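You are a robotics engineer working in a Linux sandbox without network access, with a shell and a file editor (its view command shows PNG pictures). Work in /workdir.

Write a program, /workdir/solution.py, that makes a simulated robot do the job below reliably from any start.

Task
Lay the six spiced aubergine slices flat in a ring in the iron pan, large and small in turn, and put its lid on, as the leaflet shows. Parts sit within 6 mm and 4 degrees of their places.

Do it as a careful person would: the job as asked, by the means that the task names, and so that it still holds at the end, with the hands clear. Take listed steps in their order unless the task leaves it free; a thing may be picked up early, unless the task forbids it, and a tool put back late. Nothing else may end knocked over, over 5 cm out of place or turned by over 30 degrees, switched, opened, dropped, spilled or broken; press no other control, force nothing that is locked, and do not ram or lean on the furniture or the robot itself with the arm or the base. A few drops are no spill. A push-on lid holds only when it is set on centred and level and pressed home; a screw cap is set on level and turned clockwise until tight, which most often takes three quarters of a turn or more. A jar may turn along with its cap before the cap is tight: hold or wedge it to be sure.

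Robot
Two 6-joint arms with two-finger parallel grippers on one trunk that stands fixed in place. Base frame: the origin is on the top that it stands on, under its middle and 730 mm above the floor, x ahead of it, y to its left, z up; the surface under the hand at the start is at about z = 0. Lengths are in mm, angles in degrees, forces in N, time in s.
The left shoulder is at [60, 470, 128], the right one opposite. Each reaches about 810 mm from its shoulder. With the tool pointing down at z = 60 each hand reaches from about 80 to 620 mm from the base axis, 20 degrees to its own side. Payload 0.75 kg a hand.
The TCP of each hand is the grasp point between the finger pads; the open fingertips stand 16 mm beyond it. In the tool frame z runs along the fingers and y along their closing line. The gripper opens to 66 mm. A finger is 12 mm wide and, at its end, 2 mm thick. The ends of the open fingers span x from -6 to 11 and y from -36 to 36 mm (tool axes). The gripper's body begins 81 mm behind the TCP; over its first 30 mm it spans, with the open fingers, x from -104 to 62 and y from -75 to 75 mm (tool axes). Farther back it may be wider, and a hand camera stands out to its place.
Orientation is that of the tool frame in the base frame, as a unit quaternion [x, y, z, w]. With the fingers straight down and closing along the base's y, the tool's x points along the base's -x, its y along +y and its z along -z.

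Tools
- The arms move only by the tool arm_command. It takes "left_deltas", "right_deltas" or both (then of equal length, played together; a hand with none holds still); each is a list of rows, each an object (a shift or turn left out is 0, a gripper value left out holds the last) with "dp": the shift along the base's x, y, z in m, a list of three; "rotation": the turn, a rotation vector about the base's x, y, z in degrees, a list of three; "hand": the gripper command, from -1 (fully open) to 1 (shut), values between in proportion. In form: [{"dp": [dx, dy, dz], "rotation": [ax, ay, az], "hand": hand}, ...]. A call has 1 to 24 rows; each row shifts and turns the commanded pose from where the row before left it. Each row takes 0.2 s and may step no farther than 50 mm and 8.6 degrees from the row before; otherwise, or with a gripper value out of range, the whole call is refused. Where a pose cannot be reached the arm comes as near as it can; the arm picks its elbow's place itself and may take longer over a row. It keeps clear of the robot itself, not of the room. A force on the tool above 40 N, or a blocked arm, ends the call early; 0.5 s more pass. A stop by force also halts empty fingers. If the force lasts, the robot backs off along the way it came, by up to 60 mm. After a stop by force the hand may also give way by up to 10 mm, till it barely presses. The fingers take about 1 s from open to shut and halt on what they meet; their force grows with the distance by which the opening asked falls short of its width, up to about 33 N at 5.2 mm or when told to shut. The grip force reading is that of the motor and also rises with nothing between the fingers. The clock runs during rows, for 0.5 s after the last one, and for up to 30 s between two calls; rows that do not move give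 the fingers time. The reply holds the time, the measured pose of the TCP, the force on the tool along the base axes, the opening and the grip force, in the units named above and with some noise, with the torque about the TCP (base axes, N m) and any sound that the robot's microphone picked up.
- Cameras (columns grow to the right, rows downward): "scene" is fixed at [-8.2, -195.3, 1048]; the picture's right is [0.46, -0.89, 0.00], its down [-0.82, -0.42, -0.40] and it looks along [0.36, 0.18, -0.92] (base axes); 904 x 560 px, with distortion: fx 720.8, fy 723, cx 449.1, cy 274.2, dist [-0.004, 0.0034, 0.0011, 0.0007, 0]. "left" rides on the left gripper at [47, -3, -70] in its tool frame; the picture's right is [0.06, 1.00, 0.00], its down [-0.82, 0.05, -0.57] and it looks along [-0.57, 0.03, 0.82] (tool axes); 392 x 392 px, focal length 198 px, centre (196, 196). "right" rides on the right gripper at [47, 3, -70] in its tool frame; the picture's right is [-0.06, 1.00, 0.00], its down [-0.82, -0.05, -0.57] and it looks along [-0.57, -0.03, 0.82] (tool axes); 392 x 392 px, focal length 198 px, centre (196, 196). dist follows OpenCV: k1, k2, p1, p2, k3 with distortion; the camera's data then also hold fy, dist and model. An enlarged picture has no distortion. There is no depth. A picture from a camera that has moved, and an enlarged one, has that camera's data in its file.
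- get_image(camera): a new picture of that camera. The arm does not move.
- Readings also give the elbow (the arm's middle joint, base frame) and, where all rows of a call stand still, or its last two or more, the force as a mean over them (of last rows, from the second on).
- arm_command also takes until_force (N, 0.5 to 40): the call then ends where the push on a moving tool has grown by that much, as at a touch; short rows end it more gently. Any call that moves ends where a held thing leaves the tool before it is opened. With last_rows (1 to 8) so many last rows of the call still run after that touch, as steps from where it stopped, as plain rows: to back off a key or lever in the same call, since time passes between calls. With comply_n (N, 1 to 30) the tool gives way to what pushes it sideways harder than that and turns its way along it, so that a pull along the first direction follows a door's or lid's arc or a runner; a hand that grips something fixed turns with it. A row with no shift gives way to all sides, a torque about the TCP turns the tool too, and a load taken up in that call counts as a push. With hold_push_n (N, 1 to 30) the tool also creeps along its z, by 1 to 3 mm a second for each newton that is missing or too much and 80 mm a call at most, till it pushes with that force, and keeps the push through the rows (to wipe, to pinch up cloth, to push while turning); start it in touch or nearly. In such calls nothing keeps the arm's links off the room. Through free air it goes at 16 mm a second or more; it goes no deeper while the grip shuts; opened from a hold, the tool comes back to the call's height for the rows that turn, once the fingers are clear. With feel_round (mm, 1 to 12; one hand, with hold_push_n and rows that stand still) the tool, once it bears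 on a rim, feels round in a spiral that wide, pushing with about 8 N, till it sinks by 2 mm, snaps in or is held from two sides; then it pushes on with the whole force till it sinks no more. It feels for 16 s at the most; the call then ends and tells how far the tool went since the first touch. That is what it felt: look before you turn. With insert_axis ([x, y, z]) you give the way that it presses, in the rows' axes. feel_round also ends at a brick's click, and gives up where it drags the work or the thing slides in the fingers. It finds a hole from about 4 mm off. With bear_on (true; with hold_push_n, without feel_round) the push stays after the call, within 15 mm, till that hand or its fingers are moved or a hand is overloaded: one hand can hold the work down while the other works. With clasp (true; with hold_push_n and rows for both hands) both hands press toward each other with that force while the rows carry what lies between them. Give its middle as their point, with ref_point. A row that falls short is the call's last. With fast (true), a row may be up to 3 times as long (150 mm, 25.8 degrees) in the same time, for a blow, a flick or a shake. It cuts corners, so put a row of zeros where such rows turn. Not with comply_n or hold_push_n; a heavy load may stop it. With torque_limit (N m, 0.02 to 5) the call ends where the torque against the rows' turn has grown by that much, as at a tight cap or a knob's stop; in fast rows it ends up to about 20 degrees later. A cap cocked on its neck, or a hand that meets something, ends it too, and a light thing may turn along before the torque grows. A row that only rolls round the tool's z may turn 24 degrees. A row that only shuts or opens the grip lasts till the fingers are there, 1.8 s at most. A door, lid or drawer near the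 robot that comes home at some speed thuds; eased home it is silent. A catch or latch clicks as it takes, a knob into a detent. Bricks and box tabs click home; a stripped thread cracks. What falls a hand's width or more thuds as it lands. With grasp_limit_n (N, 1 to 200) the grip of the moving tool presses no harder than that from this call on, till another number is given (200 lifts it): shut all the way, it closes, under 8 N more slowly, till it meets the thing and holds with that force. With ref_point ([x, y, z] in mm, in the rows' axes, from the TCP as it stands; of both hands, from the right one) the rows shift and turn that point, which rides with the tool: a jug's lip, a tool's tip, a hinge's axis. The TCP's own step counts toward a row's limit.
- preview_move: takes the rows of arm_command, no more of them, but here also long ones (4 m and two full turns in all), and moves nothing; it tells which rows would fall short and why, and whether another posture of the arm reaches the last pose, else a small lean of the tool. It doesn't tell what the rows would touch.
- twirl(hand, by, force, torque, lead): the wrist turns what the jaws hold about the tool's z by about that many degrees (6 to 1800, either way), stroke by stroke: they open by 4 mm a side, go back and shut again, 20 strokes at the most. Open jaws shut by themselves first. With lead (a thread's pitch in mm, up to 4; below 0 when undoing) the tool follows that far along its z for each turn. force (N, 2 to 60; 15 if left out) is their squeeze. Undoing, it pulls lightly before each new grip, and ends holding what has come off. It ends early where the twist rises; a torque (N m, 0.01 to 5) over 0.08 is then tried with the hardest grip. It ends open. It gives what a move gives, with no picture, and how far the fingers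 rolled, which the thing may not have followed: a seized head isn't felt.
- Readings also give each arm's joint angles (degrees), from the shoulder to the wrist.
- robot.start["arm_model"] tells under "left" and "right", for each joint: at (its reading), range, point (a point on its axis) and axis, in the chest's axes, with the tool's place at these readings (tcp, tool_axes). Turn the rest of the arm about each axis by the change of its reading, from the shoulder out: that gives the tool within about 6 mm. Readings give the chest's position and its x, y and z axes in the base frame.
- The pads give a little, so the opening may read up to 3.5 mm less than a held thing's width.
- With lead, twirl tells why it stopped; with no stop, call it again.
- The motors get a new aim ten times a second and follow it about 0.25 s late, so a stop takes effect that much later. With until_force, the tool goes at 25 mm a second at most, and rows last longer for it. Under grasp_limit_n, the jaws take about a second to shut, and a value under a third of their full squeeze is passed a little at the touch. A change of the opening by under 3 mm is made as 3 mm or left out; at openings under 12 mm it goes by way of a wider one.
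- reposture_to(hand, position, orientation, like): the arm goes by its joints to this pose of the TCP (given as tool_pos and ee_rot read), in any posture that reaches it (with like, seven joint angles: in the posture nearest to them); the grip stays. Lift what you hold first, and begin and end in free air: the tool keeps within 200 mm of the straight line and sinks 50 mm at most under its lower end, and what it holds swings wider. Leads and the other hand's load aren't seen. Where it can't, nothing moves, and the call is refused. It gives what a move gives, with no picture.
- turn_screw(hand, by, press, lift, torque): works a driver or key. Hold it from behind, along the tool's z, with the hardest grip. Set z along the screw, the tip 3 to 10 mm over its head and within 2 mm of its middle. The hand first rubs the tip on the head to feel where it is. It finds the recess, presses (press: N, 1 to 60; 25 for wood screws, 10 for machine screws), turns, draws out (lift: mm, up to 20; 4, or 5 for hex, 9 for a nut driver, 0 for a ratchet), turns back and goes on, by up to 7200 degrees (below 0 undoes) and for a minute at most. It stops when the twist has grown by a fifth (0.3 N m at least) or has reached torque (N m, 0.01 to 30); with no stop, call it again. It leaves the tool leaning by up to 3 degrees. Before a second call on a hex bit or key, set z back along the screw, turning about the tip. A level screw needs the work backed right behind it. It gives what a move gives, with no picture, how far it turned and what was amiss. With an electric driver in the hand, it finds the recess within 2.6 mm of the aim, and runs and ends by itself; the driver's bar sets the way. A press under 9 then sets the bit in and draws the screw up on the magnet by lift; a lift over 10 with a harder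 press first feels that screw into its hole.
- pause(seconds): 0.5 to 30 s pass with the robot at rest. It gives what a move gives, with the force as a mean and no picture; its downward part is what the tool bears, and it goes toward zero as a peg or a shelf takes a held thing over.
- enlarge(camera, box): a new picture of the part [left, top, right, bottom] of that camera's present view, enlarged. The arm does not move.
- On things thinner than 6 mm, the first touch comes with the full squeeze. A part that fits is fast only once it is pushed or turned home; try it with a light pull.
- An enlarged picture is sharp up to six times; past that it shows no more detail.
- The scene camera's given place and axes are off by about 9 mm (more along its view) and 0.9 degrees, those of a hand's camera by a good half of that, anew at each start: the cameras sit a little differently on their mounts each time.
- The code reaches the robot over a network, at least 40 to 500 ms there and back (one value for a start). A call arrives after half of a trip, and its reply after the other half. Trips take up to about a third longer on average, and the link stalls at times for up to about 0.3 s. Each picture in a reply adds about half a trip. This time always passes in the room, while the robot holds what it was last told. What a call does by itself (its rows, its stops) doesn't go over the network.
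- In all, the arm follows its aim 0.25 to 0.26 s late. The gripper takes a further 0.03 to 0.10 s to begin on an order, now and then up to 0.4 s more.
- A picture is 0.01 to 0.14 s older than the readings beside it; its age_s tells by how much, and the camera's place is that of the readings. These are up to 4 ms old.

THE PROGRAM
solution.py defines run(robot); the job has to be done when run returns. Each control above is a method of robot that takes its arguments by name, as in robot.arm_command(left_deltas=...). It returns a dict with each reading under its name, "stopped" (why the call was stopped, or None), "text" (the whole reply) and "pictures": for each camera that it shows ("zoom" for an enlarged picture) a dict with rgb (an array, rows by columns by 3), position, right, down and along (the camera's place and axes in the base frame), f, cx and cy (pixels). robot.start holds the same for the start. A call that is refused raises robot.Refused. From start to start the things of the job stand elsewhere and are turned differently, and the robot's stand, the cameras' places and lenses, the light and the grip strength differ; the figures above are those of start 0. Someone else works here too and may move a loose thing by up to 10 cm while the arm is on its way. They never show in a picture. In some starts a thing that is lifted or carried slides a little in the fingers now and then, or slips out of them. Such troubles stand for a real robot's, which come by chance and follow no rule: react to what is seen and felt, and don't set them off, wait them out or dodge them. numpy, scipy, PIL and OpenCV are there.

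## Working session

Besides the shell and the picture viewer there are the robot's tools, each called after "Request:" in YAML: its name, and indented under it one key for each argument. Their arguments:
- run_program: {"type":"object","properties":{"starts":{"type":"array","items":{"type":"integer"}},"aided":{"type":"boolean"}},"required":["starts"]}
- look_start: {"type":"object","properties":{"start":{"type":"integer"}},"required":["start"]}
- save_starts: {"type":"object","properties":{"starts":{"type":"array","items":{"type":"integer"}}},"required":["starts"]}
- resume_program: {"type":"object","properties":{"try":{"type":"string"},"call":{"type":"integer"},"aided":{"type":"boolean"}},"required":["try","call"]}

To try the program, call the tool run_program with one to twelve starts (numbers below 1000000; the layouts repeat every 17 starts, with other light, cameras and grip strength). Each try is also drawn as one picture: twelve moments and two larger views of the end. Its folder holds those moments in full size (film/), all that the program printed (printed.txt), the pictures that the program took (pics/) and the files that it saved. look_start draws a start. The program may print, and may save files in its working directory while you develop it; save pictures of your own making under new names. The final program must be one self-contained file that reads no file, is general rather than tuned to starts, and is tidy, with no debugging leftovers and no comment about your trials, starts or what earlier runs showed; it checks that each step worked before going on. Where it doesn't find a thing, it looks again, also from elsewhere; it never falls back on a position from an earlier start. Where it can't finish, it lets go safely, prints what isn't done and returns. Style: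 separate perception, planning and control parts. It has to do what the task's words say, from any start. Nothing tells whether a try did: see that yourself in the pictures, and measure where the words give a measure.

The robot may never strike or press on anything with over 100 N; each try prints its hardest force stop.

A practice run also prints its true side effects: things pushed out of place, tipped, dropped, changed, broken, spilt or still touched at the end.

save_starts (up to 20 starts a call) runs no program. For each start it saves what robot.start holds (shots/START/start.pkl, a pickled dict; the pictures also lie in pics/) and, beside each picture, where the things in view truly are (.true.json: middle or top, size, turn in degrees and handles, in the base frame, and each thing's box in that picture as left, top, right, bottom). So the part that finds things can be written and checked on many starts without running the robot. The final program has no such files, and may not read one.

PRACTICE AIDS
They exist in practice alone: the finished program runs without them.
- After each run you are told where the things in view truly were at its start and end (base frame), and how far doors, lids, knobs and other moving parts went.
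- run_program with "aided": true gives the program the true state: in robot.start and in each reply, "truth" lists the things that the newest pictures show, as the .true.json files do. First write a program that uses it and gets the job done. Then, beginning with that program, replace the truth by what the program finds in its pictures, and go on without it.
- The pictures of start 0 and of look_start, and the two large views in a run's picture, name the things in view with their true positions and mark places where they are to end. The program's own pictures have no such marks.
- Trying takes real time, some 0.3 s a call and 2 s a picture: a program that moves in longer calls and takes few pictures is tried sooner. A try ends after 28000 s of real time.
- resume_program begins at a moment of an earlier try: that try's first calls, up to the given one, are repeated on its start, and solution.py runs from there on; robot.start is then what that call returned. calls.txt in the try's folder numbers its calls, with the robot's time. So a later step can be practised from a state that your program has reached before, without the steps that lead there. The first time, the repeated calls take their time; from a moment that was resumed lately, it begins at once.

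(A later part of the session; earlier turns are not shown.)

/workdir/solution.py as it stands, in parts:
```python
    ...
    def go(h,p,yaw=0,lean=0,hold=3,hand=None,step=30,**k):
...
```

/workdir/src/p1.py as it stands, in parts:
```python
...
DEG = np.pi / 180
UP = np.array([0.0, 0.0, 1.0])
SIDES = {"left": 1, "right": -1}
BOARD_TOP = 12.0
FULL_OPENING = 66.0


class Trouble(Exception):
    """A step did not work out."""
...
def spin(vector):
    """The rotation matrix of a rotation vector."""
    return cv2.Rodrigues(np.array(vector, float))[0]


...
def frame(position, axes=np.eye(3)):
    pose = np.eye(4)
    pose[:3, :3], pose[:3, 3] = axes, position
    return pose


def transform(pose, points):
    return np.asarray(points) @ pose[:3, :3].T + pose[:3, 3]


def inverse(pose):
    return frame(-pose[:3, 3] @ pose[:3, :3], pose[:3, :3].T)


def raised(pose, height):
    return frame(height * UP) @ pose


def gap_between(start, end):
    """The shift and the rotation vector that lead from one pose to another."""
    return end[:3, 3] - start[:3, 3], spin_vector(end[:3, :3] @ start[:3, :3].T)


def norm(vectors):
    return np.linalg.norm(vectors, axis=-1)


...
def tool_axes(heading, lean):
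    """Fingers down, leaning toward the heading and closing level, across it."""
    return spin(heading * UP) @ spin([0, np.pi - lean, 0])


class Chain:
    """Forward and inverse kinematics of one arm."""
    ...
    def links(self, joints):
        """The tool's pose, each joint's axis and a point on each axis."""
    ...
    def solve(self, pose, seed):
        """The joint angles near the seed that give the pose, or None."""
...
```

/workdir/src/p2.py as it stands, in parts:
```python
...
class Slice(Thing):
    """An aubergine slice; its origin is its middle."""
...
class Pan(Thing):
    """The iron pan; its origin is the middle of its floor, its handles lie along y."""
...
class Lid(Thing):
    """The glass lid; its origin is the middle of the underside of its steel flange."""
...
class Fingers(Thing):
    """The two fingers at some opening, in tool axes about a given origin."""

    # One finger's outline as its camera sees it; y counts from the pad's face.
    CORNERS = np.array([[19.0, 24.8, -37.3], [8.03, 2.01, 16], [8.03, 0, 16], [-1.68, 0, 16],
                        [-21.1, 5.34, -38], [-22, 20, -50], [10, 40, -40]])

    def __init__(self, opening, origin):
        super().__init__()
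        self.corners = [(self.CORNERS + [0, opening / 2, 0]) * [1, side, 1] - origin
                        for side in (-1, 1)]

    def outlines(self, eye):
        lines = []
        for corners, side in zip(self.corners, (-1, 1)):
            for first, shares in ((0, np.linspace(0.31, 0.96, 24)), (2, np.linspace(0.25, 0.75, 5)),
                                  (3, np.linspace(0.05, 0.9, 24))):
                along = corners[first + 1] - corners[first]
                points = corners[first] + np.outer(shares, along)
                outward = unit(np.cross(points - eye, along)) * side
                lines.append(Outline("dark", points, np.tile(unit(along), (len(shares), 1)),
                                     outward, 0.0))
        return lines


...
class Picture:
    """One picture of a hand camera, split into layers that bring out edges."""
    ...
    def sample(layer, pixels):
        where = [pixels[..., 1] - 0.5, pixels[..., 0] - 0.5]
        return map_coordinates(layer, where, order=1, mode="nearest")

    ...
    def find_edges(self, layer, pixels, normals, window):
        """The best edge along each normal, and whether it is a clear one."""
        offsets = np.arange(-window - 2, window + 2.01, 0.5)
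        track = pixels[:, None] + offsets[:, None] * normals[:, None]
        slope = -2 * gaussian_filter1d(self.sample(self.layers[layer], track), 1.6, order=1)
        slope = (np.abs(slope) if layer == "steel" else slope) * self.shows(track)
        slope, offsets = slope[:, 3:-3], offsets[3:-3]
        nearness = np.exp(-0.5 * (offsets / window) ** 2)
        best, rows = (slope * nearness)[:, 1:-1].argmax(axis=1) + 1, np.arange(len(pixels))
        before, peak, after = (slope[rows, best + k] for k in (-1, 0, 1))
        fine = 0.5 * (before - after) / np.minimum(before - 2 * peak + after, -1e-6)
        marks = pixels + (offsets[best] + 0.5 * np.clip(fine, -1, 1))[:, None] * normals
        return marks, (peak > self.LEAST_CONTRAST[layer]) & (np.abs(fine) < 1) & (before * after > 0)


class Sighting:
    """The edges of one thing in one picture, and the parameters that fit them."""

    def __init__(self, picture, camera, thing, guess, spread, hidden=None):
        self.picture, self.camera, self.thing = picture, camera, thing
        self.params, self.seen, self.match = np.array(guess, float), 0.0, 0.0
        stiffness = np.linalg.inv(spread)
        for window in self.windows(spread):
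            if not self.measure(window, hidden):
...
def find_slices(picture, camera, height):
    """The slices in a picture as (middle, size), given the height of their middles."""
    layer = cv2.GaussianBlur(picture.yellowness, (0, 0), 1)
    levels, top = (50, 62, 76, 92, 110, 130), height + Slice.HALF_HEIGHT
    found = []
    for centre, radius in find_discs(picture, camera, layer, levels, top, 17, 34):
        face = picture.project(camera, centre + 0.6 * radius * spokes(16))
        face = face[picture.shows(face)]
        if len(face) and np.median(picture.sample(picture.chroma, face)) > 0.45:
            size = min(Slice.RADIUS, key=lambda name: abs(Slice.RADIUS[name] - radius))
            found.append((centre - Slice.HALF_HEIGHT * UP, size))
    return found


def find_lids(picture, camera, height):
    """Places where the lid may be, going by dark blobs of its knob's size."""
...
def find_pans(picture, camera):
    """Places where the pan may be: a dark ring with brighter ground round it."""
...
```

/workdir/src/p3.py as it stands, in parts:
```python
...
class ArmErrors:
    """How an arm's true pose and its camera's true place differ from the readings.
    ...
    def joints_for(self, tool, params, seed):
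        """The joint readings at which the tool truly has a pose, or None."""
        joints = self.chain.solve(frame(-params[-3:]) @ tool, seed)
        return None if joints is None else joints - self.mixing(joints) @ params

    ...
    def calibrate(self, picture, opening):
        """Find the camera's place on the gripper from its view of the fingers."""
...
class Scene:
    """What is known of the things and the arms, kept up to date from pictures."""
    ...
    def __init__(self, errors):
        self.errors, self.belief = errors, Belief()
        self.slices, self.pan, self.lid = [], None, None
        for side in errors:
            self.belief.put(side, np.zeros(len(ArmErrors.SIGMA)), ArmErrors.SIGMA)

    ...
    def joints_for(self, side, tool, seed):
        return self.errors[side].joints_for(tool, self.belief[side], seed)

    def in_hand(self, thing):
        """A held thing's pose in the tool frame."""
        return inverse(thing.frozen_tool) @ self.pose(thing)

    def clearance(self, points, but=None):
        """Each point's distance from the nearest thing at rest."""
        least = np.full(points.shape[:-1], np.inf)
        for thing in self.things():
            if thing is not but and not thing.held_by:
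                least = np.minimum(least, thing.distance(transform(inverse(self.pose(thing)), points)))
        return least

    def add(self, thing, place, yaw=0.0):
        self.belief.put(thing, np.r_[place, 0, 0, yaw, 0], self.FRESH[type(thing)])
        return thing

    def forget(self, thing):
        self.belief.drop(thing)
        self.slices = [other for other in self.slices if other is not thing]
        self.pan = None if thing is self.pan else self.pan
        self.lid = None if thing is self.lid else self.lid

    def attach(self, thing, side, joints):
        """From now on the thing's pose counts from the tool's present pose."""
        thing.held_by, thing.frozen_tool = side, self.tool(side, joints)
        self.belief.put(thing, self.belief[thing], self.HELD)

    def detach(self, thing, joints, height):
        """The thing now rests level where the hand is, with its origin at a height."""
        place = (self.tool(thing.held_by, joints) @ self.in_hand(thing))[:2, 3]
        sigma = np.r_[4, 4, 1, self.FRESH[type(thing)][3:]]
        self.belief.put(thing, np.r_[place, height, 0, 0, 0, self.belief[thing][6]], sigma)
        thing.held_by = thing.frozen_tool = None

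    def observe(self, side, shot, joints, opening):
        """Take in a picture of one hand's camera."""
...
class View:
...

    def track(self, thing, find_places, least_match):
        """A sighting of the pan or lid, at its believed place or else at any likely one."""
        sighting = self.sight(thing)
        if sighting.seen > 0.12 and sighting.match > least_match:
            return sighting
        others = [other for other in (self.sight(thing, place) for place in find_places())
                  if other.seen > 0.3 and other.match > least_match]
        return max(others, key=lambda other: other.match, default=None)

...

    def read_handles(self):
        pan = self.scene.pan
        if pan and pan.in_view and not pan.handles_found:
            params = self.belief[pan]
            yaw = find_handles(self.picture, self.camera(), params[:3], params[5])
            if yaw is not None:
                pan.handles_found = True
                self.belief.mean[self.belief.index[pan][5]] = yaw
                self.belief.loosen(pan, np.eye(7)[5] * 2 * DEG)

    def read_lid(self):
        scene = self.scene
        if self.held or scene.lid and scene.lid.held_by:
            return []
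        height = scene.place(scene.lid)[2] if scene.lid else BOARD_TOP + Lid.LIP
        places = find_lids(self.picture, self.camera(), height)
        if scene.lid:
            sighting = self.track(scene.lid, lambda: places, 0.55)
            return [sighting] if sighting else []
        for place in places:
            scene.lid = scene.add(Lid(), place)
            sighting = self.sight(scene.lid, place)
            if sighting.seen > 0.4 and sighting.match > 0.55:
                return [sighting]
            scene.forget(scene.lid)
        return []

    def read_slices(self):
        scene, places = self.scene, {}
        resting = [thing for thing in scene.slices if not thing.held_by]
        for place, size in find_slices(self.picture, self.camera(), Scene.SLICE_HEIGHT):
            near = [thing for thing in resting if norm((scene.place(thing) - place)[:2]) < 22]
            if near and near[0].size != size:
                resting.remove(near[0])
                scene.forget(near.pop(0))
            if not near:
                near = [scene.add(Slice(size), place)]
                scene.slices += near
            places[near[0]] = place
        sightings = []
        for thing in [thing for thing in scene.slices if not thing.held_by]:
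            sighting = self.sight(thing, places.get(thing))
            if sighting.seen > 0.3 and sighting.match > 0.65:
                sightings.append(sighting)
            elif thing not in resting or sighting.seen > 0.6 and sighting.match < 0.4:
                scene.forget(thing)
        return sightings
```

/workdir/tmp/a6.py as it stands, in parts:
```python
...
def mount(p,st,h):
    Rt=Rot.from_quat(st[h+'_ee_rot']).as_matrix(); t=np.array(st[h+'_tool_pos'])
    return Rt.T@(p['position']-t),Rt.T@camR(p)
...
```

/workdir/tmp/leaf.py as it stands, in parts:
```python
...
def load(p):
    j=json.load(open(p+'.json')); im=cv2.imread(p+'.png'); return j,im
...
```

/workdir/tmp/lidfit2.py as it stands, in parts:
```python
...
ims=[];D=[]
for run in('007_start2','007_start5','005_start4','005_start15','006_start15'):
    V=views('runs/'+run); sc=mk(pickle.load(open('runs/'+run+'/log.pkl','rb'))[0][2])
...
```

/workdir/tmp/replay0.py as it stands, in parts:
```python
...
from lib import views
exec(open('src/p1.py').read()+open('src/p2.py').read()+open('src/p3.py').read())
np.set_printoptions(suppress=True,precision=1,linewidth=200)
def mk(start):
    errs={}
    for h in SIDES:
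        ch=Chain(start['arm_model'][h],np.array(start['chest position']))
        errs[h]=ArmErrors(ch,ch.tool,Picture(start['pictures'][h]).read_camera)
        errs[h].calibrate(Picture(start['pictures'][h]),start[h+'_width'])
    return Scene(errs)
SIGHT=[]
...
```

```bash
cd /workdir; python3 - <<'E'
import pickle
for r in('005_start4','005_start15'):
  for x in pickle.load(open(f'runs/{r}/log.pkl','rb')):
    t=x[2].get('text','')
    for l in t.split('\n'):
        if 'commanded' in l or 'short' in l or 'reach' in l: print(r,x[2]['stopped'],l)
s=open('src/p2.py').read()
old=s[s.index("        nearness = np.exp"):s.index("class Sighting")]
new='''        before, peak, after, offsets = slope[:, :-2], slope[:, 1:-1], slope[:, 2:], offsets[1:-1]
        if layer == "steel":
            # The ring is lighter or darker than its ground and has several
            # edges side by side, of which the outermost is wanted.
            score = np.minimum(peak, 6) * np.exp(0.3 * offsets / window)
        else:
            score = peak * np.exp(-0.5 * (offsets / window) ** 2)
        score *= (peak >= np.maximum(before, after)) & (before * after > 0)
        best = np.arange(len(pixels)), score.argmax(axis=1)
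        fine = 0.5 * (before - after)[best] / np.minimum((before - 2 * peak + after)[best], -1e-6)
        marks = pixels + (offsets[best[1]] + 0.5 * np.clip(fine, -1, 1))[:, None] * normals
        return marks, (score[best] > 0) & (peak[best] > self.LEAST_CONTRAST[layer])


'''
s=s.replace(old,new)
s=s.replace("[-21.1, 5.34, -38], [-22, 20, -50], [10, 40, -40]])","[-21.1, 5.34, -38], [-24, 8, -55], [0, 70, -45], [18, 70, -37]])")
open('src/p2.py','w').write(s)
s=open('src/p3.py').read()
old=s[s.index("    def track(self"):s.index("    def read_handles")]
new='''    def best_sighting(self, thing, places):
        """The best fit of the pan or the lid at any of some places, or None."""
        sightings = [self.sight(thing, place) for place in places]
        return max((s for s in sightings if s.seen > 0.3 and s.match > 0.7),
                   key=lambda s: s.match, default=None)

    def read_pan(self):
        scene, pan = self.scene, self.scene.pan
        sighting = pan and self.sight(pan)
        if sighting and sighting.match > 0.65:
            return [sighting] * (sighting.seen > 0.12)
        places = find_pans(self.picture, self.camera())
        if not places:
            return []
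        other = scene.add(Pan(), places[0], self.belief[pan][5] if pan else Scene.PAN_YAW)
        sighting = self.best_sighting(other, places)
        if not sighting:
            scene.forget(other)
            return []
        if pan:
            scene.forget(pan)
        scene.pan = other
        return [sighting]

'''
s=s.replace(old,new)
old=s[s.index("    def read_lid"):s.index("    def read_slices")]
new='''    def read_lid(self):
        scene, lid = self.scene, self.scene.lid
        if not scene.lid_wanted or lid and lid.held_by:
            return []
        sighting = lid and self.sight(lid)
        if sighting and sighting.match > 0.7:
            return [sighting] * (sighting.seen > 0.2)
        places = find_lids(self.picture, self.camera(), BOARD_TOP + Lid.LIP)
        if not places:
            return []
        other = scene.add(Lid(), places[0])
        sighting = self.best_sighting(other, places)
        if not sighting:
            scene.forget(other)
            return []
        if lid:
            scene.forget(lid)
        scene.lid = other
        return [sighting]

'''
s=s.replace(old,new)
s=s.replace("self.slices, self.pan, self.lid = [], None, None\n","self.slices, self.pan, self.lid = [], None, None\n        self.lid_wanted = False\n")
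open('src/p3.py','w').write(s)
E
cat > src/p4.py <<'E'
# ---------------------------------------------------------------------------
# Planning
# ---------------------------------------------------------------------------

RING_RADIUS = 64.0

# How a kind of thing is handled: where it is pinched above its origin, the
# grip force, how high the hand comes in, and the lower heights at which it
# stops to look when taking it and when setting it down.
Handling = namedtuple("Handling", "pinch_height force hover take_stops lay_stops")
HANDLING = {Slice: Handling(2.0, 4.0, 70.0, (22.0,), (26.0, 4.0)),
            Lid: Handling(42.0, 200.0, 70.0, (32.0,), (14.0,))}

Slot = namedtuple("Slot", "size bearing")
SLOTS = ([Slot("large", k * 120 * DEG) for k in range(3)]
         + [Slot("small", (k * 120 + 60) * DEG) for k in range(3)])


def slot_place(scene, slot):
    local = spin(slot.bearing * UP) @ [RING_RADIUS, 0, Slice.HALF_HEIGHT]
    return transform(scene.pose(scene.pan), local)


def lid_place(scene):
    return scene.place(scene.pan) + Pan.DEPTH * UP


def miss(scene, thing, place):
    """How far a thing lies from a place; far, unless it lies flat and at that height."""
    params = scene.belief[thing]
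    if thing.held_by or abs(params[2] - place[2]) > 5 or norm(params[3:5]) > 4 * DEG:
        return np.inf
    return norm(params[:2] - place[:2])


def occupant(scene, slot, tolerance):
    """The slice that fills a slot, or None."""
    place = slot_place(scene, slot)
    return next((thing for thing in scene.slices
                 if thing.size == slot.size and miss(scene, thing, place) < tolerance), None)


def gripped_width(thing):
    return 2 * (thing.radius if isinstance(thing, Slice) else Lid.KNOB_RADIUS)


def taking_opening(scene, thing):
    """Wide where there is room, narrow between the slices in the pan."""
    crowded = isinstance(thing, Slice) and in_pan(scene, thing)
    return min(FULL_OPENING, gripped_width(thing) + (8 if crowded else 20))


def leaving_opening(thing):
    return gripped_width(thing) + (6 if isinstance(thing, Slice) else 20)


def in_pan(scene, thing):
    return norm((scene.place(thing) - scene.place(scene.pan))[:2]) < Pan.RIM_RADIUS


def gripper_points(opening):
    """Points on the fingers, the camera and the gripper's body, in the tool frame."""
    fingers = [(x, side * (opening / 2 + y), 16 - back)
               for back in (0, 4, 8, 13, 20, 28, 36, 45, 55, 68, 82)
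               for x in np.linspace(-2 - 0.36 * back, 8 + 0.21 * back, 3)
               for y in (0, 2 + 0.43 * back) for side in (-1, 1)]
    camera = [(47 + x, y, -59) for x in (-11, 0, 11) for y in (-13, 0, 13)]
    body = [(x, y, -81) for x in np.linspace(-104, 62, 9) for y in np.linspace(-75, 75, 9)]
    return np.array(fingers + camera + body)


class Planner:
    """Chooses poses for one hand that it reaches with ease and that leave room round it."""

    PINCH = np.array([3.0, 0.0, 10.0])
    LEANS = np.array([0, 9, 17, 25]) * DEG
    JOINT_MARGIN = np.array([10, 10, 33, 10, 10, 10]) * DEG
    WANTED_ROOM = 9.0
    # The gripper keeps this side of whatever stands behind the board.
    FARTHEST_AHEAD = 540.0

    def __init__(self, scene, side):
        self.scene, self.side, self.chain = scene, side, scene.errors[side].chain

    def bearing(self, place):
        return np.arctan2(*(place - self.chain.shoulder)[1::-1])

    def distance(self, place):
        return norm((place - self.chain.shoulder)[:2])

    def posture_cost(self, tool):
        joints = self.scene.joints_for(self.side, tool, self.chain.home)
        if joints is None:
            return np.inf
        margin = np.abs(joints[:, None] - self.chain.limits).min(axis=1)
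        elbow = self.chain.links(joints)[2][2]
        jutting = SIDES[self.side] * (elbow - self.chain.shoulder)[1]
        if (margin < 0.55 * self.JOINT_MARGIN).any() or jutting > 40 or joints[4] < 15 * DEG:
            return np.inf
        cramped = np.maximum(self.JOINT_MARGIN - margin, 0) / (4 * DEG)
        return ((cramped ** 2).sum() + (max(jutting - 10, 0) / 8) ** 2
                + (joints[5] / (50 * DEG)) ** 2 + (joints[3] / (25 * DEG)) ** 2)

    def crowding_cost(self, tool, opening, thing=None):
        points = transform(tool, gripper_points(opening))
        room = self.scene.clearance(points, but=thing).min()
        if room < -2:
            return np.inf
        return (max(self.WANTED_ROOM - room, 0) ** 2 / 2
                + (max(points[:, 0].max() - self.FARTHEST_AHEAD, 0) / 10) ** 2)

    def cost(self, tool, opening, thing):
        """The cost of a pose at a thing, together with that of coming in from above."""
        cost = self.crowding_cost(tool, opening, thing)
        for height in (HANDLING[type(thing)].hover * 0.8, 0):
            if cost < np.inf:
                cost += self.posture_cost(raised(tool, height)) / 2
        return cost

    def grip(self, thing, heading, lean):
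        """The tool's pose in a thing's frame when it is pinched."""
        pinch = HANDLING[type(thing)].pinch_height * UP
        return frame(pinch, tool_axes(heading, lean)) @ frame(-self.PINCH)

    def best_grip(self, thing, pose, opening, lean):
        """(cost, grip) for a thing that lies at a pose."""
        grips = [self.grip(thing, self.bearing(pose[:3, 3]) + turn * DEG, lean)
                 for turn in range(-90, 91, 10)]
        return min(((self.cost(pose @ grip, opening, thing), grip) for grip in grips),
                   key=lambda option: option[0])

    def taking(self, thing, lean):
        return self.best_grip(thing, self.scene.pose(thing), taking_opening(self.scene, thing), lean)

    def transfer(self, things, place):
        """Which of some things to take to a place and with what lean, or None.

        A thing stays level only if the hand leans the same at both ends.
        """
        options = []
        for lean in self.LEANS:
            laying = min(self.best_grip(thing, frame(place), leaving_opening(thing), lean)[0]
                         for thing in things[:1])
            options += [(laying + self.taking(thing, lean)[0] + (lean / (15 * DEG)) ** 2, thing, lean)
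                        for thing in things if laying < np.inf]
        cost, thing, lean = min(options, key=lambda option: option[0], default=(np.inf, None, 0))
        return (thing, lean) if cost < np.inf else None

    def laying_turn(self, thing, place):
        """By how much to turn a held thing about the vertical to set it down at a place."""
        grip = inverse(self.scene.in_hand(thing))
        heading = np.arctan2(-grip[0, 1], grip[1, 1])
        turns = self.bearing(place) - heading + np.arange(-90, 91, 5) * DEG
        costs = [self.cost(frame(place, spin(turn * UP)) @ grip, leaving_opening(thing), thing)
                 for turn in turns]
        if min(costs) == np.inf:
            raise Trouble("there is no room to set it down")
        return turns[np.argmin(costs)]

    def viewpoint(self, place, distance, turn):
        """A pose from which the camera sees a place just above the fingertips, or None."""
        sight = np.array([-np.sin(23 * DEG), 0, np.cos(23 * DEG)])
        aim = self.scene.errors[self.side].mount[:3, 3] + distance * sight
        options = []
        for lean in (0, 12, 24, -12, -24):
            for aside in (0, -20, 20, -45, 45):
                axes = tool_axes(self.bearing(place) + turn + aside * DEG, lean * DEG)
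                tool = frame(place - axes @ aim, axes)
                cost = self.posture_cost(tool) + self.crowding_cost(tool, FULL_OPENING)
                options.append((cost + (lean / 12) ** 2 + (aside / 12) ** 2, tool))
        cost, tool = min(options, key=lambda option: option[0])
        return tool if cost < np.inf else None

    def rest(self):
        """A pose above the hand's own end of the table."""
        place = self.chain.shoulder * [1, 0.85, 0] + [330, 0, 210]
        return frame(place, tool_axes(self.bearing(place), 0))


E
cat > src/p5.py <<'E'
# ---------------------------------------------------------------------------
# Control
# ---------------------------------------------------------------------------

class Arm:
    """Drives one soft arm to given joint readings.

    Each joint trails its command by its friction and its load, so the command
    leads by as much. The lead for either direction is learnt from the moves.
    """

    FRICTION = np.array([0.35, 0.7, 0.6, 0.45, 0.3, 0.3]) * DEG
    MOST_ROWS, ROW_TURN = 24, 6 * DEG

    def __init__(self, robot, side, chain):
        self.robot, self.side, self.chain = robot, side, chain
        self.read(robot.start)
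        self.command = chain.pose(self.joints)
        self.lead = np.array([-self.FRICTION, self.FRICTION])

    def read(self, reply):
        rough = np.array(reply[self.side + "_joint angles"])[self.chain.moving] * DEG
        axes = Rotation.from_quat(reply[self.side + "_ee_rot"]).as_matrix()
        fine = self.chain.solve(frame(reply[self.side + "_tool_pos"], axes), rough)
        self.joints = rough if fine is None else fine
        self.opening = reply[self.side + "_width"]

    def send(self, rows, **options):
        for first in range(0, len(rows), self.MOST_ROWS):
            part = {self.side + "_deltas": rows[first:first + self.MOST_ROWS]}
            reply = self.robot.arm_command(**part, **options)
            self.read(reply)
            if reply["stopped"] or "commanded pose is now" in reply["text"]:
                self.command = self.chain.pose(self.joints)
                raise Trouble(reply["stopped"] or "the arm fell short")

    def follow(self, commands):
        rows = []
        for joints in commands:
            pose = self.chain.pose(joints)
            shift, turn = gap_between(self.command, pose)
            count = int(max(norm(shift) / 48, norm(turn) / (8.3 * DEG))) + 1
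            rows += [{"dp": (shift / count / 1000).tolist(),
                      "rotation": (turn / count / DEG).tolist()}] * count
            self.command = pose
        self.send(rows)

    def line_to(self, goal, row_length):
        """Joint angles along the straight line to a goal, easing in and out."""
        start = self.chain.pose(self.joints)
        shift, turn = gap_between(start, self.chain.pose(goal))
        count = int(1.5 * max(norm(shift) / row_length, norm(turn) / self.ROW_TURN)) + 1
        path = [self.joints]
        for share in np.arange(1, count + 1) / count:
            share = share ** 2 * (3 - 2 * share)
            pose = frame(start[:3, 3] + share * shift, spin(share * turn) @ start[:3, :3])
            path.append(self.chain.solve(pose, path[-1]))
            if path[-1] is None:
                raise Trouble("the way there is out of reach")
        return np.array(path)

    def glide(self, goal, row_length, learn=True):
        path = self.line_to(goal, row_length)
        centre, friction = self.lead.mean(axis=0), (self.lead[1] - self.lead[0]) / 2
        way, commands = np.zeros(6), []
        for step, joints in zip(np.diff(path, axis=0), path[1:]):
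            way = np.where(np.abs(step) > 0.03 * DEG, np.sign(step), way)
            commands.append(joints + centre + way * friction)
        # Without the friction's share of the lead, the joints stay where they are.
        self.follow(commands + commands[-1:] * 3 + [path[-1] + centre])
        if learn:
            short = np.clip(path[-1] - self.joints, -DEG, DEG) * np.abs(way)
            friction = np.clip(friction + 0.2 * short * way, 0.5 * self.FRICTION, 2 * self.FRICTION)
            self.lead = centre + 0.7 * short + np.array([-friction, friction])

    def off_by(self, goal):
        return norm(self.chain.pose(goal)[:3, 3] - self.chain.pose(self.joints)[:3, 3])

    def set_opening(self, opening, force=200.0):
        hand = float(np.clip(1 - 2 * opening / FULL_OPENING, -1, 1))
        self.send([{"hand": hand}] + [{"dp": [0, 0, 0]}] * 2, grasp_limit_n=force)


class Hand:
    """One arm with its gripper and camera, moved by where things truly are."""

    # Fingertips and loads cross the table above this height.
    CLEAR_HEIGHT = 82.0
    QUICK, GENTLE = 36.0, 14.0

    def __init__(self, robot, arm, scene):
        self.robot, self.arm, self.scene, self.side = robot, arm, scene, arm.side
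        self.planner = Planner(scene, arm.side)
        self.load, self.empty_lead = None, arm.lead

    def tool(self):
        return self.scene.tool(self.side, self.arm.joints)

    def look(self):
        shot = self.robot.get_image(camera=self.side)["pictures"][self.side]
        self.scene.observe(self.side, shot, self.arm.joints, self.arm.opening)

    def look_at(self, place, distance=300.0, turn=0.0):
        tool = self.planner.viewpoint(np.asarray(place, float), distance, turn)
        if tool is not None:
            self.travel(tool)
            if not self.load and self.arm.opening < FULL_OPENING - 2:
                self.arm.set_opening(FULL_OPENING)
            self.look()

    def move(self, tool, within=np.inf, pace=GENTLE, learn=True):
        """Go straight to a pose, and correct until the tool is that near to it."""
        goal = self.scene.joints_for(self.side, tool, self.arm.joints)
        if goal is None:
            raise Trouble("a pose is out of reach")
        for _ in range(5):
            self.arm.glide(goal, pace, learn)
            if self.arm.off_by(goal) < within:
                return
        if self.arm.off_by(goal) > within + 3:
            raise Trouble("the hand does not get there")

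    def lowest_point(self, tool):
        lowest = transform(tool, gripper_points(self.arm.opening))[:, 2].min()
        if self.load:
            below = Slice.HALF_HEIGHT if isinstance(self.load, Slice) else Lid.LIP
            lowest = min(lowest, (tool @ self.scene.in_hand(self.load))[2, 3] - below)
        return lowest

    def cleared(self, tool):
        """A pose, raised if need be so that all it carries is above the things."""
        return raised(tool, max(self.CLEAR_HEIGHT - self.lowest_point(tool), 0))

    def rise(self):
        if self.lowest_point(self.tool()) < self.CLEAR_HEIGHT - 3:
            self.move(self.cleared(self.tool()), within=6)

    def travel(self, tool):
        self.rise()
        self.move(self.cleared(tool), pace=self.QUICK)

    def holds(self):
        return self.load is not None and abs(self.arm.opening - gripped_width(self.load)) < 9

    def take(self, thing, lean):
        """Come down on a thing, looking at it on the way, and lift it."""
        scene, handling = self.scene, HANDLING[type(thing)]
        cost, grip = self.planner.taking(thing, lean)
        if cost == np.inf:
            raise Trouble("there is no room to grip it")
        self.travel(raised(scene.pose(thing) @ grip, handling.hover))
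        self.arm.set_opening(taking_opening(scene, thing))
        planned = scene.place(thing)
        for height in handling.take_stops + (0.0,):
            self.look()
            if not thing.in_view or norm(scene.place(thing) - planned) > 15:
                raise Trouble("it is not where it was")
            if height == 0:
                self.move(raised(scene.pose(thing) @ grip, handling.take_stops[-1] - 3), within=1.2)
            self.move(raised(scene.pose(thing) @ grip, height), within=1.5 if height == 0 else 3)
        self.arm.set_opening(0, handling.force)
        scene.attach(thing, self.side, self.arm.joints)
        self.load, self.empty_lead = thing, self.arm.lead
        if not self.holds():
            raise Trouble("the fingers missed it")
        self.rise()

    def lay(self, find_place):
        """Set the load down at a place in or on the pan, looking at both on the way."""
        scene, thing = self.scene, self.load
        handling, planned = HANDLING[type(thing)], find_place()
        turn = spin(self.planner.laying_turn(thing, planned) * UP)

        def above(height):
            return frame(find_place() + height * UP, turn) @ inverse(scene.in_hand(thing))

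        self.travel(above(handling.lay_stops[0]))
        for height in handling.lay_stops + (None,):
            self.look()
            if not self.holds():
                raise Trouble("it slipped out")
            if not scene.pan.in_view or norm(find_place() - planned) > 15:
                raise Trouble("the pan is not where it was")
            self.move(above(height or handling.lay_stops[-1]), within=1.0 if height is None else 2)
        self.set_down(above(0), find_place()[2])

    def set_down(self, tool, height):
        """Lower the load the last bit, let it take its own weight, and let go."""
        thing = self.load
        self.move(raised(tool, -0.5), learn=False)
        if isinstance(thing, Lid):
            self.arm.lead = self.empty_lead
            self.arm.glide(self.arm.joints, self.GENTLE, learn=False)
        joints = self.arm.joints
        self.arm.set_opening(leaving_opening(thing), HANDLING[type(thing)].force)
        self.scene.detach(thing, joints, height)
        self.load = None
        self.move(raised(self.tool(), 25))
        self.rise()

    def recover(self):
        """After trouble: note a lost load, and get clear of the things."""
        if self.load and not self.holds():
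            self.scene.forget(self.load)
            self.arm.set_opening(gripped_width(self.load) + 6)
            self.load, self.arm.lead = None, self.empty_lead
        self.rise()

    def put_back(self):
        """Return the load to where it was taken from."""
        if self.holds():
            self.travel(self.load.frozen_tool)
            self.set_down(self.load.frozen_tool, self.scene.place(self.load)[2])

    def retire(self):
        """Leave the middle of the table to the other hand."""
        rest = self.planner.rest()
        if SIDES[self.side] * (rest - self.tool())[1, 3] > 20 or self.tool()[2, 3] < 150:
            self.travel(rest)


E
cat > src/p6.py <<'E'
# ---------------------------------------------------------------------------
# The job
# ---------------------------------------------------------------------------

class Job:
    """Large slices, small slices, lid: each step is checked and redone if need be."""

    # Spots that the hands look at in turn, with y counted toward the hand's own side.
    MIDDLE_SPOTS = [(350, 30), (350, 170), (350, -110), (230, 30), (450, 30)]
    SIDE_SPOTS = [(350, 280), (290, 330), (430, 220), (230, 170), (450, 400), (350, 30),
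                  (220, 30), (350, -110), (350, 480)]
    AIM, ALLOWED = 3.5, 5.5

    def __init__(self, robot):
        start, arms, errors = robot.start, {}, {}
        for side in SIDES:
            chain = Chain(start["arm_model"][side], np.array(start["chest position"]))
            picture = Picture(start["pictures"][side])
            arms[side] = Arm(robot, side, chain)
            errors[side] = ArmErrors(chain, chain.tool, picture.read_camera)
            errors[side].calibrate(picture, arms[side].opening)
        self.scene = Scene(errors)
        self.hands = [Hand(robot, arms[side], self.scene) for side in SIDES]
        self.hand, self.acquainted = self.hands[0], []
        self.tries = dict.fromkeys(SLOTS + ["lid"], 0)
        self.to_do = ["the ring of slices", "the lid"]

    def run(self):
        for step, patience in ((self.ring_step, 24), (self.lid_step, 12)):
            if not self.repeat(step, patience):
                return
            self.to_do.pop(0)

    def repeat(self, step, patience):
        """Take a step again and again until it reports that all is in place."""
        troubled = False
        for _ in range(patience):
            try:
                if troubled:
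                    self.hand.recover()
                    self.survey(self.hand)
                troubled = False
                if step():
                    return True
            except Trouble as trouble:
                print("Looking again:", trouble)
                troubled = True
        return False

    def finish(self):
        for hand in self.hands:
            for action in (hand.recover, hand.put_back, hand.retire):
                try:
                    action()
                except Trouble as trouble:
                    print("While clearing the hands:", trouble)
        print("Not done: " + " and ".join(self.to_do) if self.to_do else "Done.")

    def tolerance(self, target):
        """Aim well inside the allowance, but do not fuss for ever."""
        return self.AIM if self.tries[target] < 3 else self.ALLOWED

    # Finding things

    def use(self, hand):
        """Make a hand the working one; it first learns its errors from views of the pan."""
        if hand is not self.hand or not self.acquainted:
            for other in self.hands:
                if other is not hand:
                    other.retire()
        self.hand = hand
        if hand not in self.acquainted:
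            self.find_pan(hand)
            for distance, turn in ((280, -35), (230, 35)):
                hand.look_at(self.scene.place(self.scene.pan), distance, turn * DEG)
            self.acquainted.append(hand)

    def search(self, hand, spots, found):
        for x, y in spots:
            hand.look_at([x, y * SIDES[hand.side], BOARD_TOP])
            if found():
                return True
        return False

    def find_pan(self, hand):
        scene = self.scene

        def seen():
            return scene.pan is not None and scene.pan.in_view

        if scene.pan:
            hand.look_at(scene.place(scene.pan))
        if not (seen() or self.search(hand, self.MIDDLE_SPOTS, seen)):
            raise Trouble("the pan is not to be seen")
        for turn in (50, -50, 20, -20, 80, -80):
            if scene.pan.handles_found:
                return
            hand.look_at(scene.place(scene.pan), 300, turn * DEG)
        raise Trouble("the pan's handles are not to be seen")

    def survey(self, hand):
        self.use(hand)
        self.find_pan(hand)

    def find(self, found, name, hands):
        """Look about with one hand and then the other until something has been found."""
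        if found():
            return
        for hand in hands:
            self.use(hand)
            if self.search(hand, self.SIDE_SPOTS, found):
                return
        raise Trouble(name + " is not to be seen")

    # Moving things

    def bring(self, things, find_place):
        """Take one of some things, unless one is in the hand already, and lay it in place."""
        if not self.hand.load:
            place = self.scene.place(things[0])
            hands = sorted(self.hands, key=lambda hand: hand.planner.distance(place)
                           - 150 * (hand is self.hand))
            for hand in hands:
                plan = hand.planner.transfer(things, find_place())
                if plan:
                    self.use(hand)
                    hand.take(*plan)
                    break
            else:
                raise Trouble("neither hand can take it there")
        self.hand.lay(find_place)
        self.hand.look()

    def open_slots(self):
        return [slot for slot in SLOTS if not occupant(self.scene, slot, self.tolerance(slot))]

    def loose_slices(self):
        placed = [occupant(self.scene, slot, self.tolerance(slot)) for slot in SLOTS]
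        return [thing for thing in self.scene.slices if thing not in placed]

    def ring_step(self):
        """Lay one slice; True once the whole ring has been seen to be right."""
        scene = self.scene
        self.use(self.hand)
        if not scene.pan.handles_found:
            self.find_pan(self.hand)
        if not self.open_slots():
            for turn in (-30, 30):
                self.hand.look_at(scene.place(scene.pan), 230, turn * DEG)
            return not self.open_slots()
        size = self.hand.load.size if self.hand.load else self.open_slots()[0].size

        def at_hand():
            return [thing for thing in self.loose_slices() if thing.size == size]

        self.find(at_hand, "a " + size + " slice", sorted(self.hands, key=lambda h: h is not self.hand))
        slots = [slot for slot in self.open_slots() if slot.size == size]
        if not slots:
            self.hand.put_back()
            return False
        things = [thing for thing in at_hand() if thing.held_by or in_pan(scene, thing)][:1]
        if things and in_pan(scene, things[0]):
            slot = min(slots, key=lambda s: norm(slot_place(scene, s) - scene.place(things[0])))
        else:
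            slot = max(slots, key=lambda s: self.hand.planner.distance(slot_place(scene, s)))
        self.bring(things or at_hand(), lambda: slot_place(scene, slot))
        self.tries[slot] += 1
        return False

    def lid_step(self):
        """Put the lid on; True once it has been seen to sit right."""
        scene = self.scene
        if not scene.lid_wanted:
            self.use(next(hand for hand in self.hands if hand is not self.hand))
            scene.lid_wanted = True
        self.find(lambda: scene.lid, "the lid", sorted(self.hands, key=lambda h: h is not self.hand))
        if not self.hand.load:
            self.hand.look_at(scene.place(scene.lid), 260)
            if not scene.lid.in_view:
                scene.forget(scene.lid)
                return False
            if miss(scene, scene.lid, lid_place(scene)) < self.tolerance("lid"):
                return True
        self.bring([scene.lid], lambda: lid_place(scene))
        self.tries["lid"] += 1
        return False


def run(robot):
    job = Job(robot)
    try:
        job.run()
    except robot.Refused as refusal:
        print("The robot refused a call:", refusal)
    finally:
        job.finish()
E
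cat > src/dev.py <<'E'


# DEV ONLY
import pickle, traceback, time as _time
np.set_printoptions(suppress=True, precision=1, linewidth=220)
EV = []; _S = {}
def _wrap(cls, name, before=None, after=None):
    f = getattr(cls, name)
    def g(self, *a, **k):
        b = before(self, *a, **k) if before else None
        try:
            return f(self, *a, **k)
        finally:
            if after: after(self, b, *a, **k)
    setattr(cls, name, g)
_LINES = []
def _p(*a): _LINES.append(' '.join(str(x) for x in a))
def _nm(t): return getattr(t, 'size', type(t).__name__)[:3]
_SG = []
_wrap(View, 'fuse', lambda self, s: _SG.extend(s))
def _obs_b(self, side, shot, joints, opening):
    _SG.clear(); EV.append(('observe', side, shot, joints, opening, self.lid_wanted, _S.get('truth'))); return self.tool(side, joints)
def _obs_a(self, b, side, shot, joints, opening):
    t = self.tool(side, joints); h = [x for x in self.things() if x.held_by]
    _p('  pic', sum(e[0] == 'observe' for e in EV) - 1, 't=%.0f' % _S['t'], side[0], t[:3, 3], 'd', t[:3, 3] - b[:3, 3], 'n=%d' % len(self.slices), ' '.join('%s:%.2f/%.2f' % (_nm(s.thing), s.seen, s.match) for s in _SG),
       *(['held', self.in_hand(h[0])[:3, 3], self.belief[h[0]][3:5] / DEG] if h else []))
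_wrap(Scene, 'observe', _obs_b, _obs_a)
_wrap(Scene, 'attach', lambda self, t, side, j: EV.append(('attach', self.place(t), isinstance(t, Lid), side, j)))
_wrap(Scene, 'detach', lambda self, t, j, h: EV.append(('detach', j, h)))
_wrap(Arm, 'glide', lambda self, *a, **k: (self.joints, self.lead, self.off_by(a[0])),
      lambda self, b, goal, *a, **k: (EV.append(('glide', self.side, b[0], goal, b[1], self.joints)), _S.setdefault('g', []).append('%.0f>%.1f' % (b[2], self.off_by(goal)))))
def _mv(self, b, *a, **k): _p('    move', ' '.join(_S.pop('g', [])))
_wrap(Hand, 'move', None, _mv)
_wrap(Hand, 'take', lambda self, t, lean: _p('TAKE', _nm(t), self.scene.belief[t] / [1, 1, 1, DEG, DEG, DEG, 1], 'lean', round(lean / DEG), 'cost %.1f' % self.planner.taking(t, lean)[0]), lambda self, b, *a: _p('  width', self.arm.opening))
def _rep(sc):
    if sc.pan:
        _p('  EST', [round(float(min([miss(sc, t, slot_place(sc, s)) for t in sc.slices] + [99])), 1) for s in SLOTS], 'pan', sc.belief[sc.pan][[0, 1, 5]] / [1, 1, DEG], *(['lid', sc.place(sc.lid) - lid_place(sc), sc.belief[sc.lid][3:5] / DEG] if sc.lid else []))
_wrap(Job, 'bring', None, lambda self, b, *a: _rep(self.scene))
_wrap(Job, 'finish', lambda self: _rep(self.scene))
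class _R:
    def __init__(s, r): s.r = r; s.start = r.start; s.Refused = r.Refused
    def __getattr__(s, n):
        def f(**k):
            r = getattr(s.r, n)(**k); _S['t'] = r.get('time_s', _S.get('t', 0)); _S['truth'] = r.get('truth', _S.get('truth')); _S['n'] = _S.get('n', 0) + 1
            if n == 'arm_command':
                EV.append(('call', k, {a: b for a, b in r.items() if a != 'truth'}))
                for l in r['text'].split('\n'):
                    if not l.startswith(('left_', 'right_', 'time_s', 'chest', 'hardest', 'stops so', 'left joints', 'right joints')): _p('  !!', _S['n'], l[:200])
            return r
        return f
_run = run
_print = print
def print(*a): _p('>>', *a); _print(*a)
def run(robot):
    EV.clear(); _LINES.clear(); _S.clear(); _S['t'] = 0
    EV.append(('start', dict(robot.start)))
    try: _run(_R(robot))
    except Exception: _print(traceback.format_exc()[-1200:])
    _print([l for l in _LINES if 'EST' in l][-1:], 'time', _S['t'])
    open('dev.txt', 'w').write('\n'.join(_LINES) + '\n'); pickle.dump(EV, open('ev.pkl', 'wb'))
E
cat > build.sh <<'E'
#!/bin/sh
cd /workdir; cat src/p1.py src/p2.py src/p3.py src/p4.py src/p5.py src/p6.py > src/core.py
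if [ "$1" = final ]; then cp src/core.py solution.py; else cat src/core.py src/dev.py > solution.py; fi
python3 -m py_compile solution.py && wc -l solution.py
E
chmod +x build.sh; ./build.sh; sed -i 's/    return Scene(errs)/    sc=Scene(errs); sc.lid_wanted=True; return sc/' tmp/replay0.py; python3 tmp/replay0.py runs/005_start15 9 | cut -c1-230
```

```text
005_start4 None left hand out of reach, approached as far as the arm can: row 10 (row 10: the arm is stretched; short by 8.0 mm and 1.0 degrees)
005_start4 None left hand out of reach, approached as far as the arm can: row 2 (row 2: the arm is stretched; short by 7.0 mm and 0.0 degrees)
005_start4 None right hand out of reach, approached as far as the arm can: row 13 (row 13: the arm is stretched; short by 10.0 mm and 1.0 degrees)
005_start15 None left hand out of reach, approached as far as the arm can: row 10 (row 10: the arm is stretched; short by 7.0 mm and 1.0 degrees)
005_start15 None left hand out of reach, approached as far as the arm can: row 2 (row 2: the arm is stretched; short by 8.0 mm and 0.0 degrees)
005_start15 None right hand out of reach, approached as far as the arm can: row 11 (row 11: the arm is stretched; short by 9.0 mm and 1.0 degrees)
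1527 solution.py
{'left': (array([ 0.7, -2.7, -2.1]), np.float64(0.9716981132075472)), 'right': (array([-8.6, -4. ,  3.4]), np.float64(0.9805825242718447))}
0 l [298.   7. 153.] 0.47s 1 Pan:0.79/0.97 lar:0.53/1.00 [-0.  -0.1  0.   0.6  0.6 -0. ] [ 353.3    0.5   15.  -107. ] None
1 l [299.  40.  95.] 0.21s 1 Pan:0.68/0.94 [-0.  -0.3  0.4  0.5  0.4 -1.4] [ 353.4   -0.1   15.  -107.1] None
2 l [300.  39.  58.] 0.19s 1 Pan:0.53/0.91 [-0.  -0.2  0.4  0.5  0.4 -1.4] [ 353.4   -0.3   15.  -107.1] None
3 l [298.  42.  91.] 0.29s 1 Pan:0.66/0.95 [ 0.  -0.2  0.3  0.5  0.5 -1.4] [ 353.5   -0.5   15.  -107.1] None
4 l [410.  41. 102.] 0.26s 1 Pan:0.35/0.98 [-0.  -0.1  0.2  0.3  0.5 -1.8] [353.4  -1.1  15.  -90.1] None
5 l [412.  39.  56.] 0.13s 1 Pan:0.26/0.95 [ 0.  -0.2  0.4  0.5  0.6 -1.5] [352.6  -0.7  15.  -89.6] None
6 l [356.  10.  86.] 0.17s 1 Pan:0.43/0.96 [ 0.  -0.3  0.6  0.4  0.4 -1.7] [352.5  -0.2  15.  -89.8] None
7 l [356. -26. 101.] 0.13s 1 Pan:0.48/0.96 [-0.1 -0.1  0.1  0.5  0.6 -1.5] [353.   -1.2  15.  -89.8] None
8 l [355. -27.  88.] 0.10s 1 Pan:0.35/0.98 [-0.1 -0.1  0.2  0.5  0.7 -1.9] [352.9  -1.3  15.  -89.8] None
9 l [355. 101.  98.] 0.21s 1 Pan:0.64/0.97 lar:0.42/1.00 [-0.   0.  -0.   0.4  0.9 -1.9] [353.1  -1.8  14.9 -89.6] None
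10 l [356.  37. 192.] 0.17s 1 Pan:0.82/0.89 [-0.1 -0.2  0.1  0.5  0.9 -1.5] [352.9  -1.3  14.9 -89.6] None
11 l [291. 415. 247.] 0.38s 5 lar:1.00/1.00 sma:1.00/1.00 lar:1.00/1.00 sma:0.80/1.00 [-0.  -0.   0.1  0.4  0.7 -1.6] [352.8  -1.5  14.9 -89.6] None
12 l [290. 415. 247.] 0.30s 5 lar:1.00/1.00 sma:1.00/1.00 lar:1.00/1.00 sma:1.00/1.00 [-0.  -0.   0.   0.3  0.7 -1.6] [352.8  -1.6  14.9 -89.6] None
13 l [290. 415. 247.] 0.27s 5 lar:0.40/1.00 lar:1.00/1.00 sma:1.00/1.00 lar:1.00/1.00 sma:1.00/1.00 [-0.  -0.   0.1  0.4  0.8 -1.8] [353.1  -1.2  15.  -89.7] None
14 l [290. 415. 247.] 0.29s 5 lar:0.85/1.00 lar:1.00/1.00 sma:1.00/1.00 lar:1.00/1.00 sma:1.00/1.00 [-0.  -0.   0.1  0.4  0.8 -1.9] [353.1  -1.2  15.  -89.7] None
15 r [ 268. -321.  246.] 0.36s 5 Lid:0.91/0.92 [ 0.  -0.5 -0.5 -0.3 -0.8  0. ] [353.1  -1.2  15.  -89.7] [ 331.3 -321.4   19.9   -0.1    0.2]
16 r [ 287. -317.  174.] 0.35s 5 Lid:0.76/0.93 [-0.   0.1 -0.7 -0.3 -1.2 -0.1] [353.1  -1.2  15.  -89.7] [ 335.3 -318.8   19.9    0.    -0. ]
17 r [ 326. -318.  114.] 0.35s 5 Lid:0.63/0.86 [ 0.   0.4 -0.9 -0.6 -1.9 -0.1] [353.1  -1.2  15.  -89.7] [ 340.3 -317.7   19.8    0.    -0.5]
18 r [ 326. -319.  195.] 0.18s 5 Pan:0.40/0.95 Lid:0.71/0.98 [-0.2  0.1 -0.7 -0.6 -1.3 -1.3] [359.1   2.8  15.  -89. ] [ 337.1 -321.    20.    -0.4   -0.1]
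19 r [300.  -9. 235.] 0.17s 5 Pan:0.87/0.98 sma:0.40/1.00 lar:0.78/1.00 [ 0.6  0.1 -0.6 -0.5 -1.5  0. ] [358.5   1.3  14.8 -89.3] [ 334.7 -318.6   19.4   -0.5    0.1]
20 r [357.  -8. 168.] 0.13s 5 Pan:0.60/0.97 [ 0.6  0.3 -0.5 -0.6 -1.6  0. ] [359.    1.8  14.8 -89.2] [ 335.2 -318.4   19.3   -0.5   -0. ]
21 r [356.  -7. 159.] 0.31s 8 Pan:0.54/0.98 lar:1.00/1.00 sma:0.88/1.00 sma:0.47/0.95 sma:0.50/0.95 [ 0.6  0.3 -0.5 -0.6 -1.5  0.2] [358.5   1.4  14.8 -89.3] [ 334.5 -318.3   19.3   -0.5    0.1]
22 l [349. 258. 226.] 0.33s 8 Pan:0.15/1.00 lar:1.00/1.00 lar:0.65/0.96 sma:0.65/1.00 lar:1.00/1.00 sma:1.00/1.00 sma:1.00/1.00 [-0.6 -0.  -0.1  0.3  0.8 -2.1] [358.6   1.3  14.9 -89.3] [ 334.6 -318.4   19.4   -0.5    0. ]
23 l [292. 256. 148.] 0.50s 8 lar:1.00/1.00 lar:1.00/1.00 sma:1.00/1.00 lar:0.72/1.00 sma:1.00/1.00 sma:1.00/1.00 [-0.7  0.   0.1  0.3  0.8 -2.1] [358.5   1.4  14.9 -89.3] [ 334.7 -318.4   19.4   -0.5    0. ]
24 l [263. 294. 100.] 0.54s 8 lar:0.97/0.97 lar:1.00/1.00 sma:0.82/0.97 lar:0.40/0.94 sma:1.00/1.00 sma:1.00/1.00 [-0.6 -0.   0.1  0.4  0.7 -2.1] [358.4   1.4  14.9 -89.3] [ 334.6 -318.3   19.3   -0.5    0. ]
25 l [264. 295.  64.] 0.38s 8 lar:0.88/1.00 lar:1.00/1.00 sma:0.62/1.00 lar:0.35/1.00 sma:1.00/1.00 sma:1.00/1.00 [-0.6  0.   0.1  0.4  0.7 -2.1] [358.3   1.4  14.9 -89.2] [ 334.6 -318.3   19.3   -0.5    0. ]
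26 l [349. 218.  97.] 0.36s 8 lar:1.00/1.00 lar:0.33/1.00 lar:1.00/1.00 sma:0.72/1.00 sma:0.57/1.00 [-0.6 -0.1  0.1  0.4  0.7 -2.1] [358.5   1.4  14.9 -89.2] [ 334.6 -318.4   19.3   -0.5    0. ]
27 l [351. 216.  62.] 0.36s 8 lar:1.00/1.00 lar:1.00/1.00 sma:0.62/1.00 sma:0.47/1.00 [-0.7 -0.   0.1  0.4  0.6 -2.2] [358.7   1.4  14.8 -89.2] [ 334.8 -318.5   19.4   -0.5    0. ]
28 l [348. 256. 152.] 0.33s 8 lar:0.45/1.00 lar:1.00/1.00 lar:1.00/0.97 sma:1.00/1.00 sma:1.00/1.00 [-0.7 -0.1  0.   0.4  0.6 -2.2] [358.7   1.3  14.9 -89.3] [ 334.8 -318.5   19.4   -0.5    0. ]
29 l [349. 255. 155.] 0.29s 7 Pan:0.35/0.81 lar:1.00/1.00 lar:0.42/0.94 sma:1.00/0.97 lar:1.00/1.00 sma:1.00/1.00 sma:0.57/1.00 [-0.7 -0.1  0.1  0.3  0.9 -2.1] [358.9   1.2  14.8 -89.2] [ 334.9 -318.6   19.4   -0.5    0. ]
30 l [298.   7. 233.] 0.18s 7 Pan:0.88/0.98 sma:1.00/1.00 lar:1.00/1.00 sma:0.45/0.94 sma:0.38/1.00 [-0.7 -0.2 -0.   0.5  0.6 -1.8] [359.1   1.2  14.8 -89.3] [ 334.9 -318.6   19.4   -0.5    0. ]
large [440.5 216.4  24.3   0.2  -0.8   0.    0.2]
large [262.  298.8  24.7  -0.1   0.1   0.    0. ]
small [263.3 214.7  24.4   0.3  -0.1   0.    0.1]
large [351.6 215.6  24.5   0.7  -0.7   0.    0.1]
small [350.9 299.9  24.6   0.4  -0.5   0.    0. ]
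small [439.5 301.2  24.3   0.7  -0.6  -0.    0.2]
small [601.9  16.9  24.6   0.1  -0.2   0.    0. ]
[('iron ', [356.0, 0.0, 37.0], -90.0), ('large', [263.0, 297.0, 25.0], -90.0), ('small', [263.0, 213.0, 25.0], -20.0), ('large', [351.0, 213.0, 25.0], 50.0), ('small', [439.0, 297.0, 25.0], 120.0), ('large', [439.0, 213.0, 25.0], 
```

```bash
cd /workdir; python3 - <<'E'
s=open('src/p5.py').read()
s=s.replace('''"commanded pose is now" in reply["text"]''','''"out of reach" in reply["text"]''')
open('src/p5.py','w').write(s)
s=open('src/p1.py').read()
s=s.replace("FULL_OPENING = 66.0\n","FULL_OPENING = 66.0\n# The work lies this side of the leaflet, whose printed slices must not count.\nFARTHEST_AHEAD = 555.0\n")
open('src/p1.py','w').write(s)
s=open('src/p2.py').read()
s=s.replace("        if len(face) and np.median(picture.sample(picture.chroma, face)) > 0.45:\n","        vivid = len(face) and np.median(picture.sample(picture.chroma, face)) > 0.45\n        if vivid and centre[0] < FARTHEST_AHEAD:\n")
open('src/p2.py','w').write(s)
s=open('src/p4.py').read()
s=s.replace("    # The gripper keeps this side of whatever stands behind the board.\n    FARTHEST_AHEAD = 540.0\n","").replace("self.FARTHEST_AHEAD","FARTHEST_AHEAD + 15")
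open('src/p4.py','w').write(s)
E
./build.sh; wc -l src/*.py
```

```text
1528 solution.py
  1468 src/core.py
    60 src/dev.py
   130 src/p1.py
   406 src/p2.py
   338 src/p3.py
   177 src/p4.py
   221 src/p5.py
   196 src/p6.py
  2996 total
```

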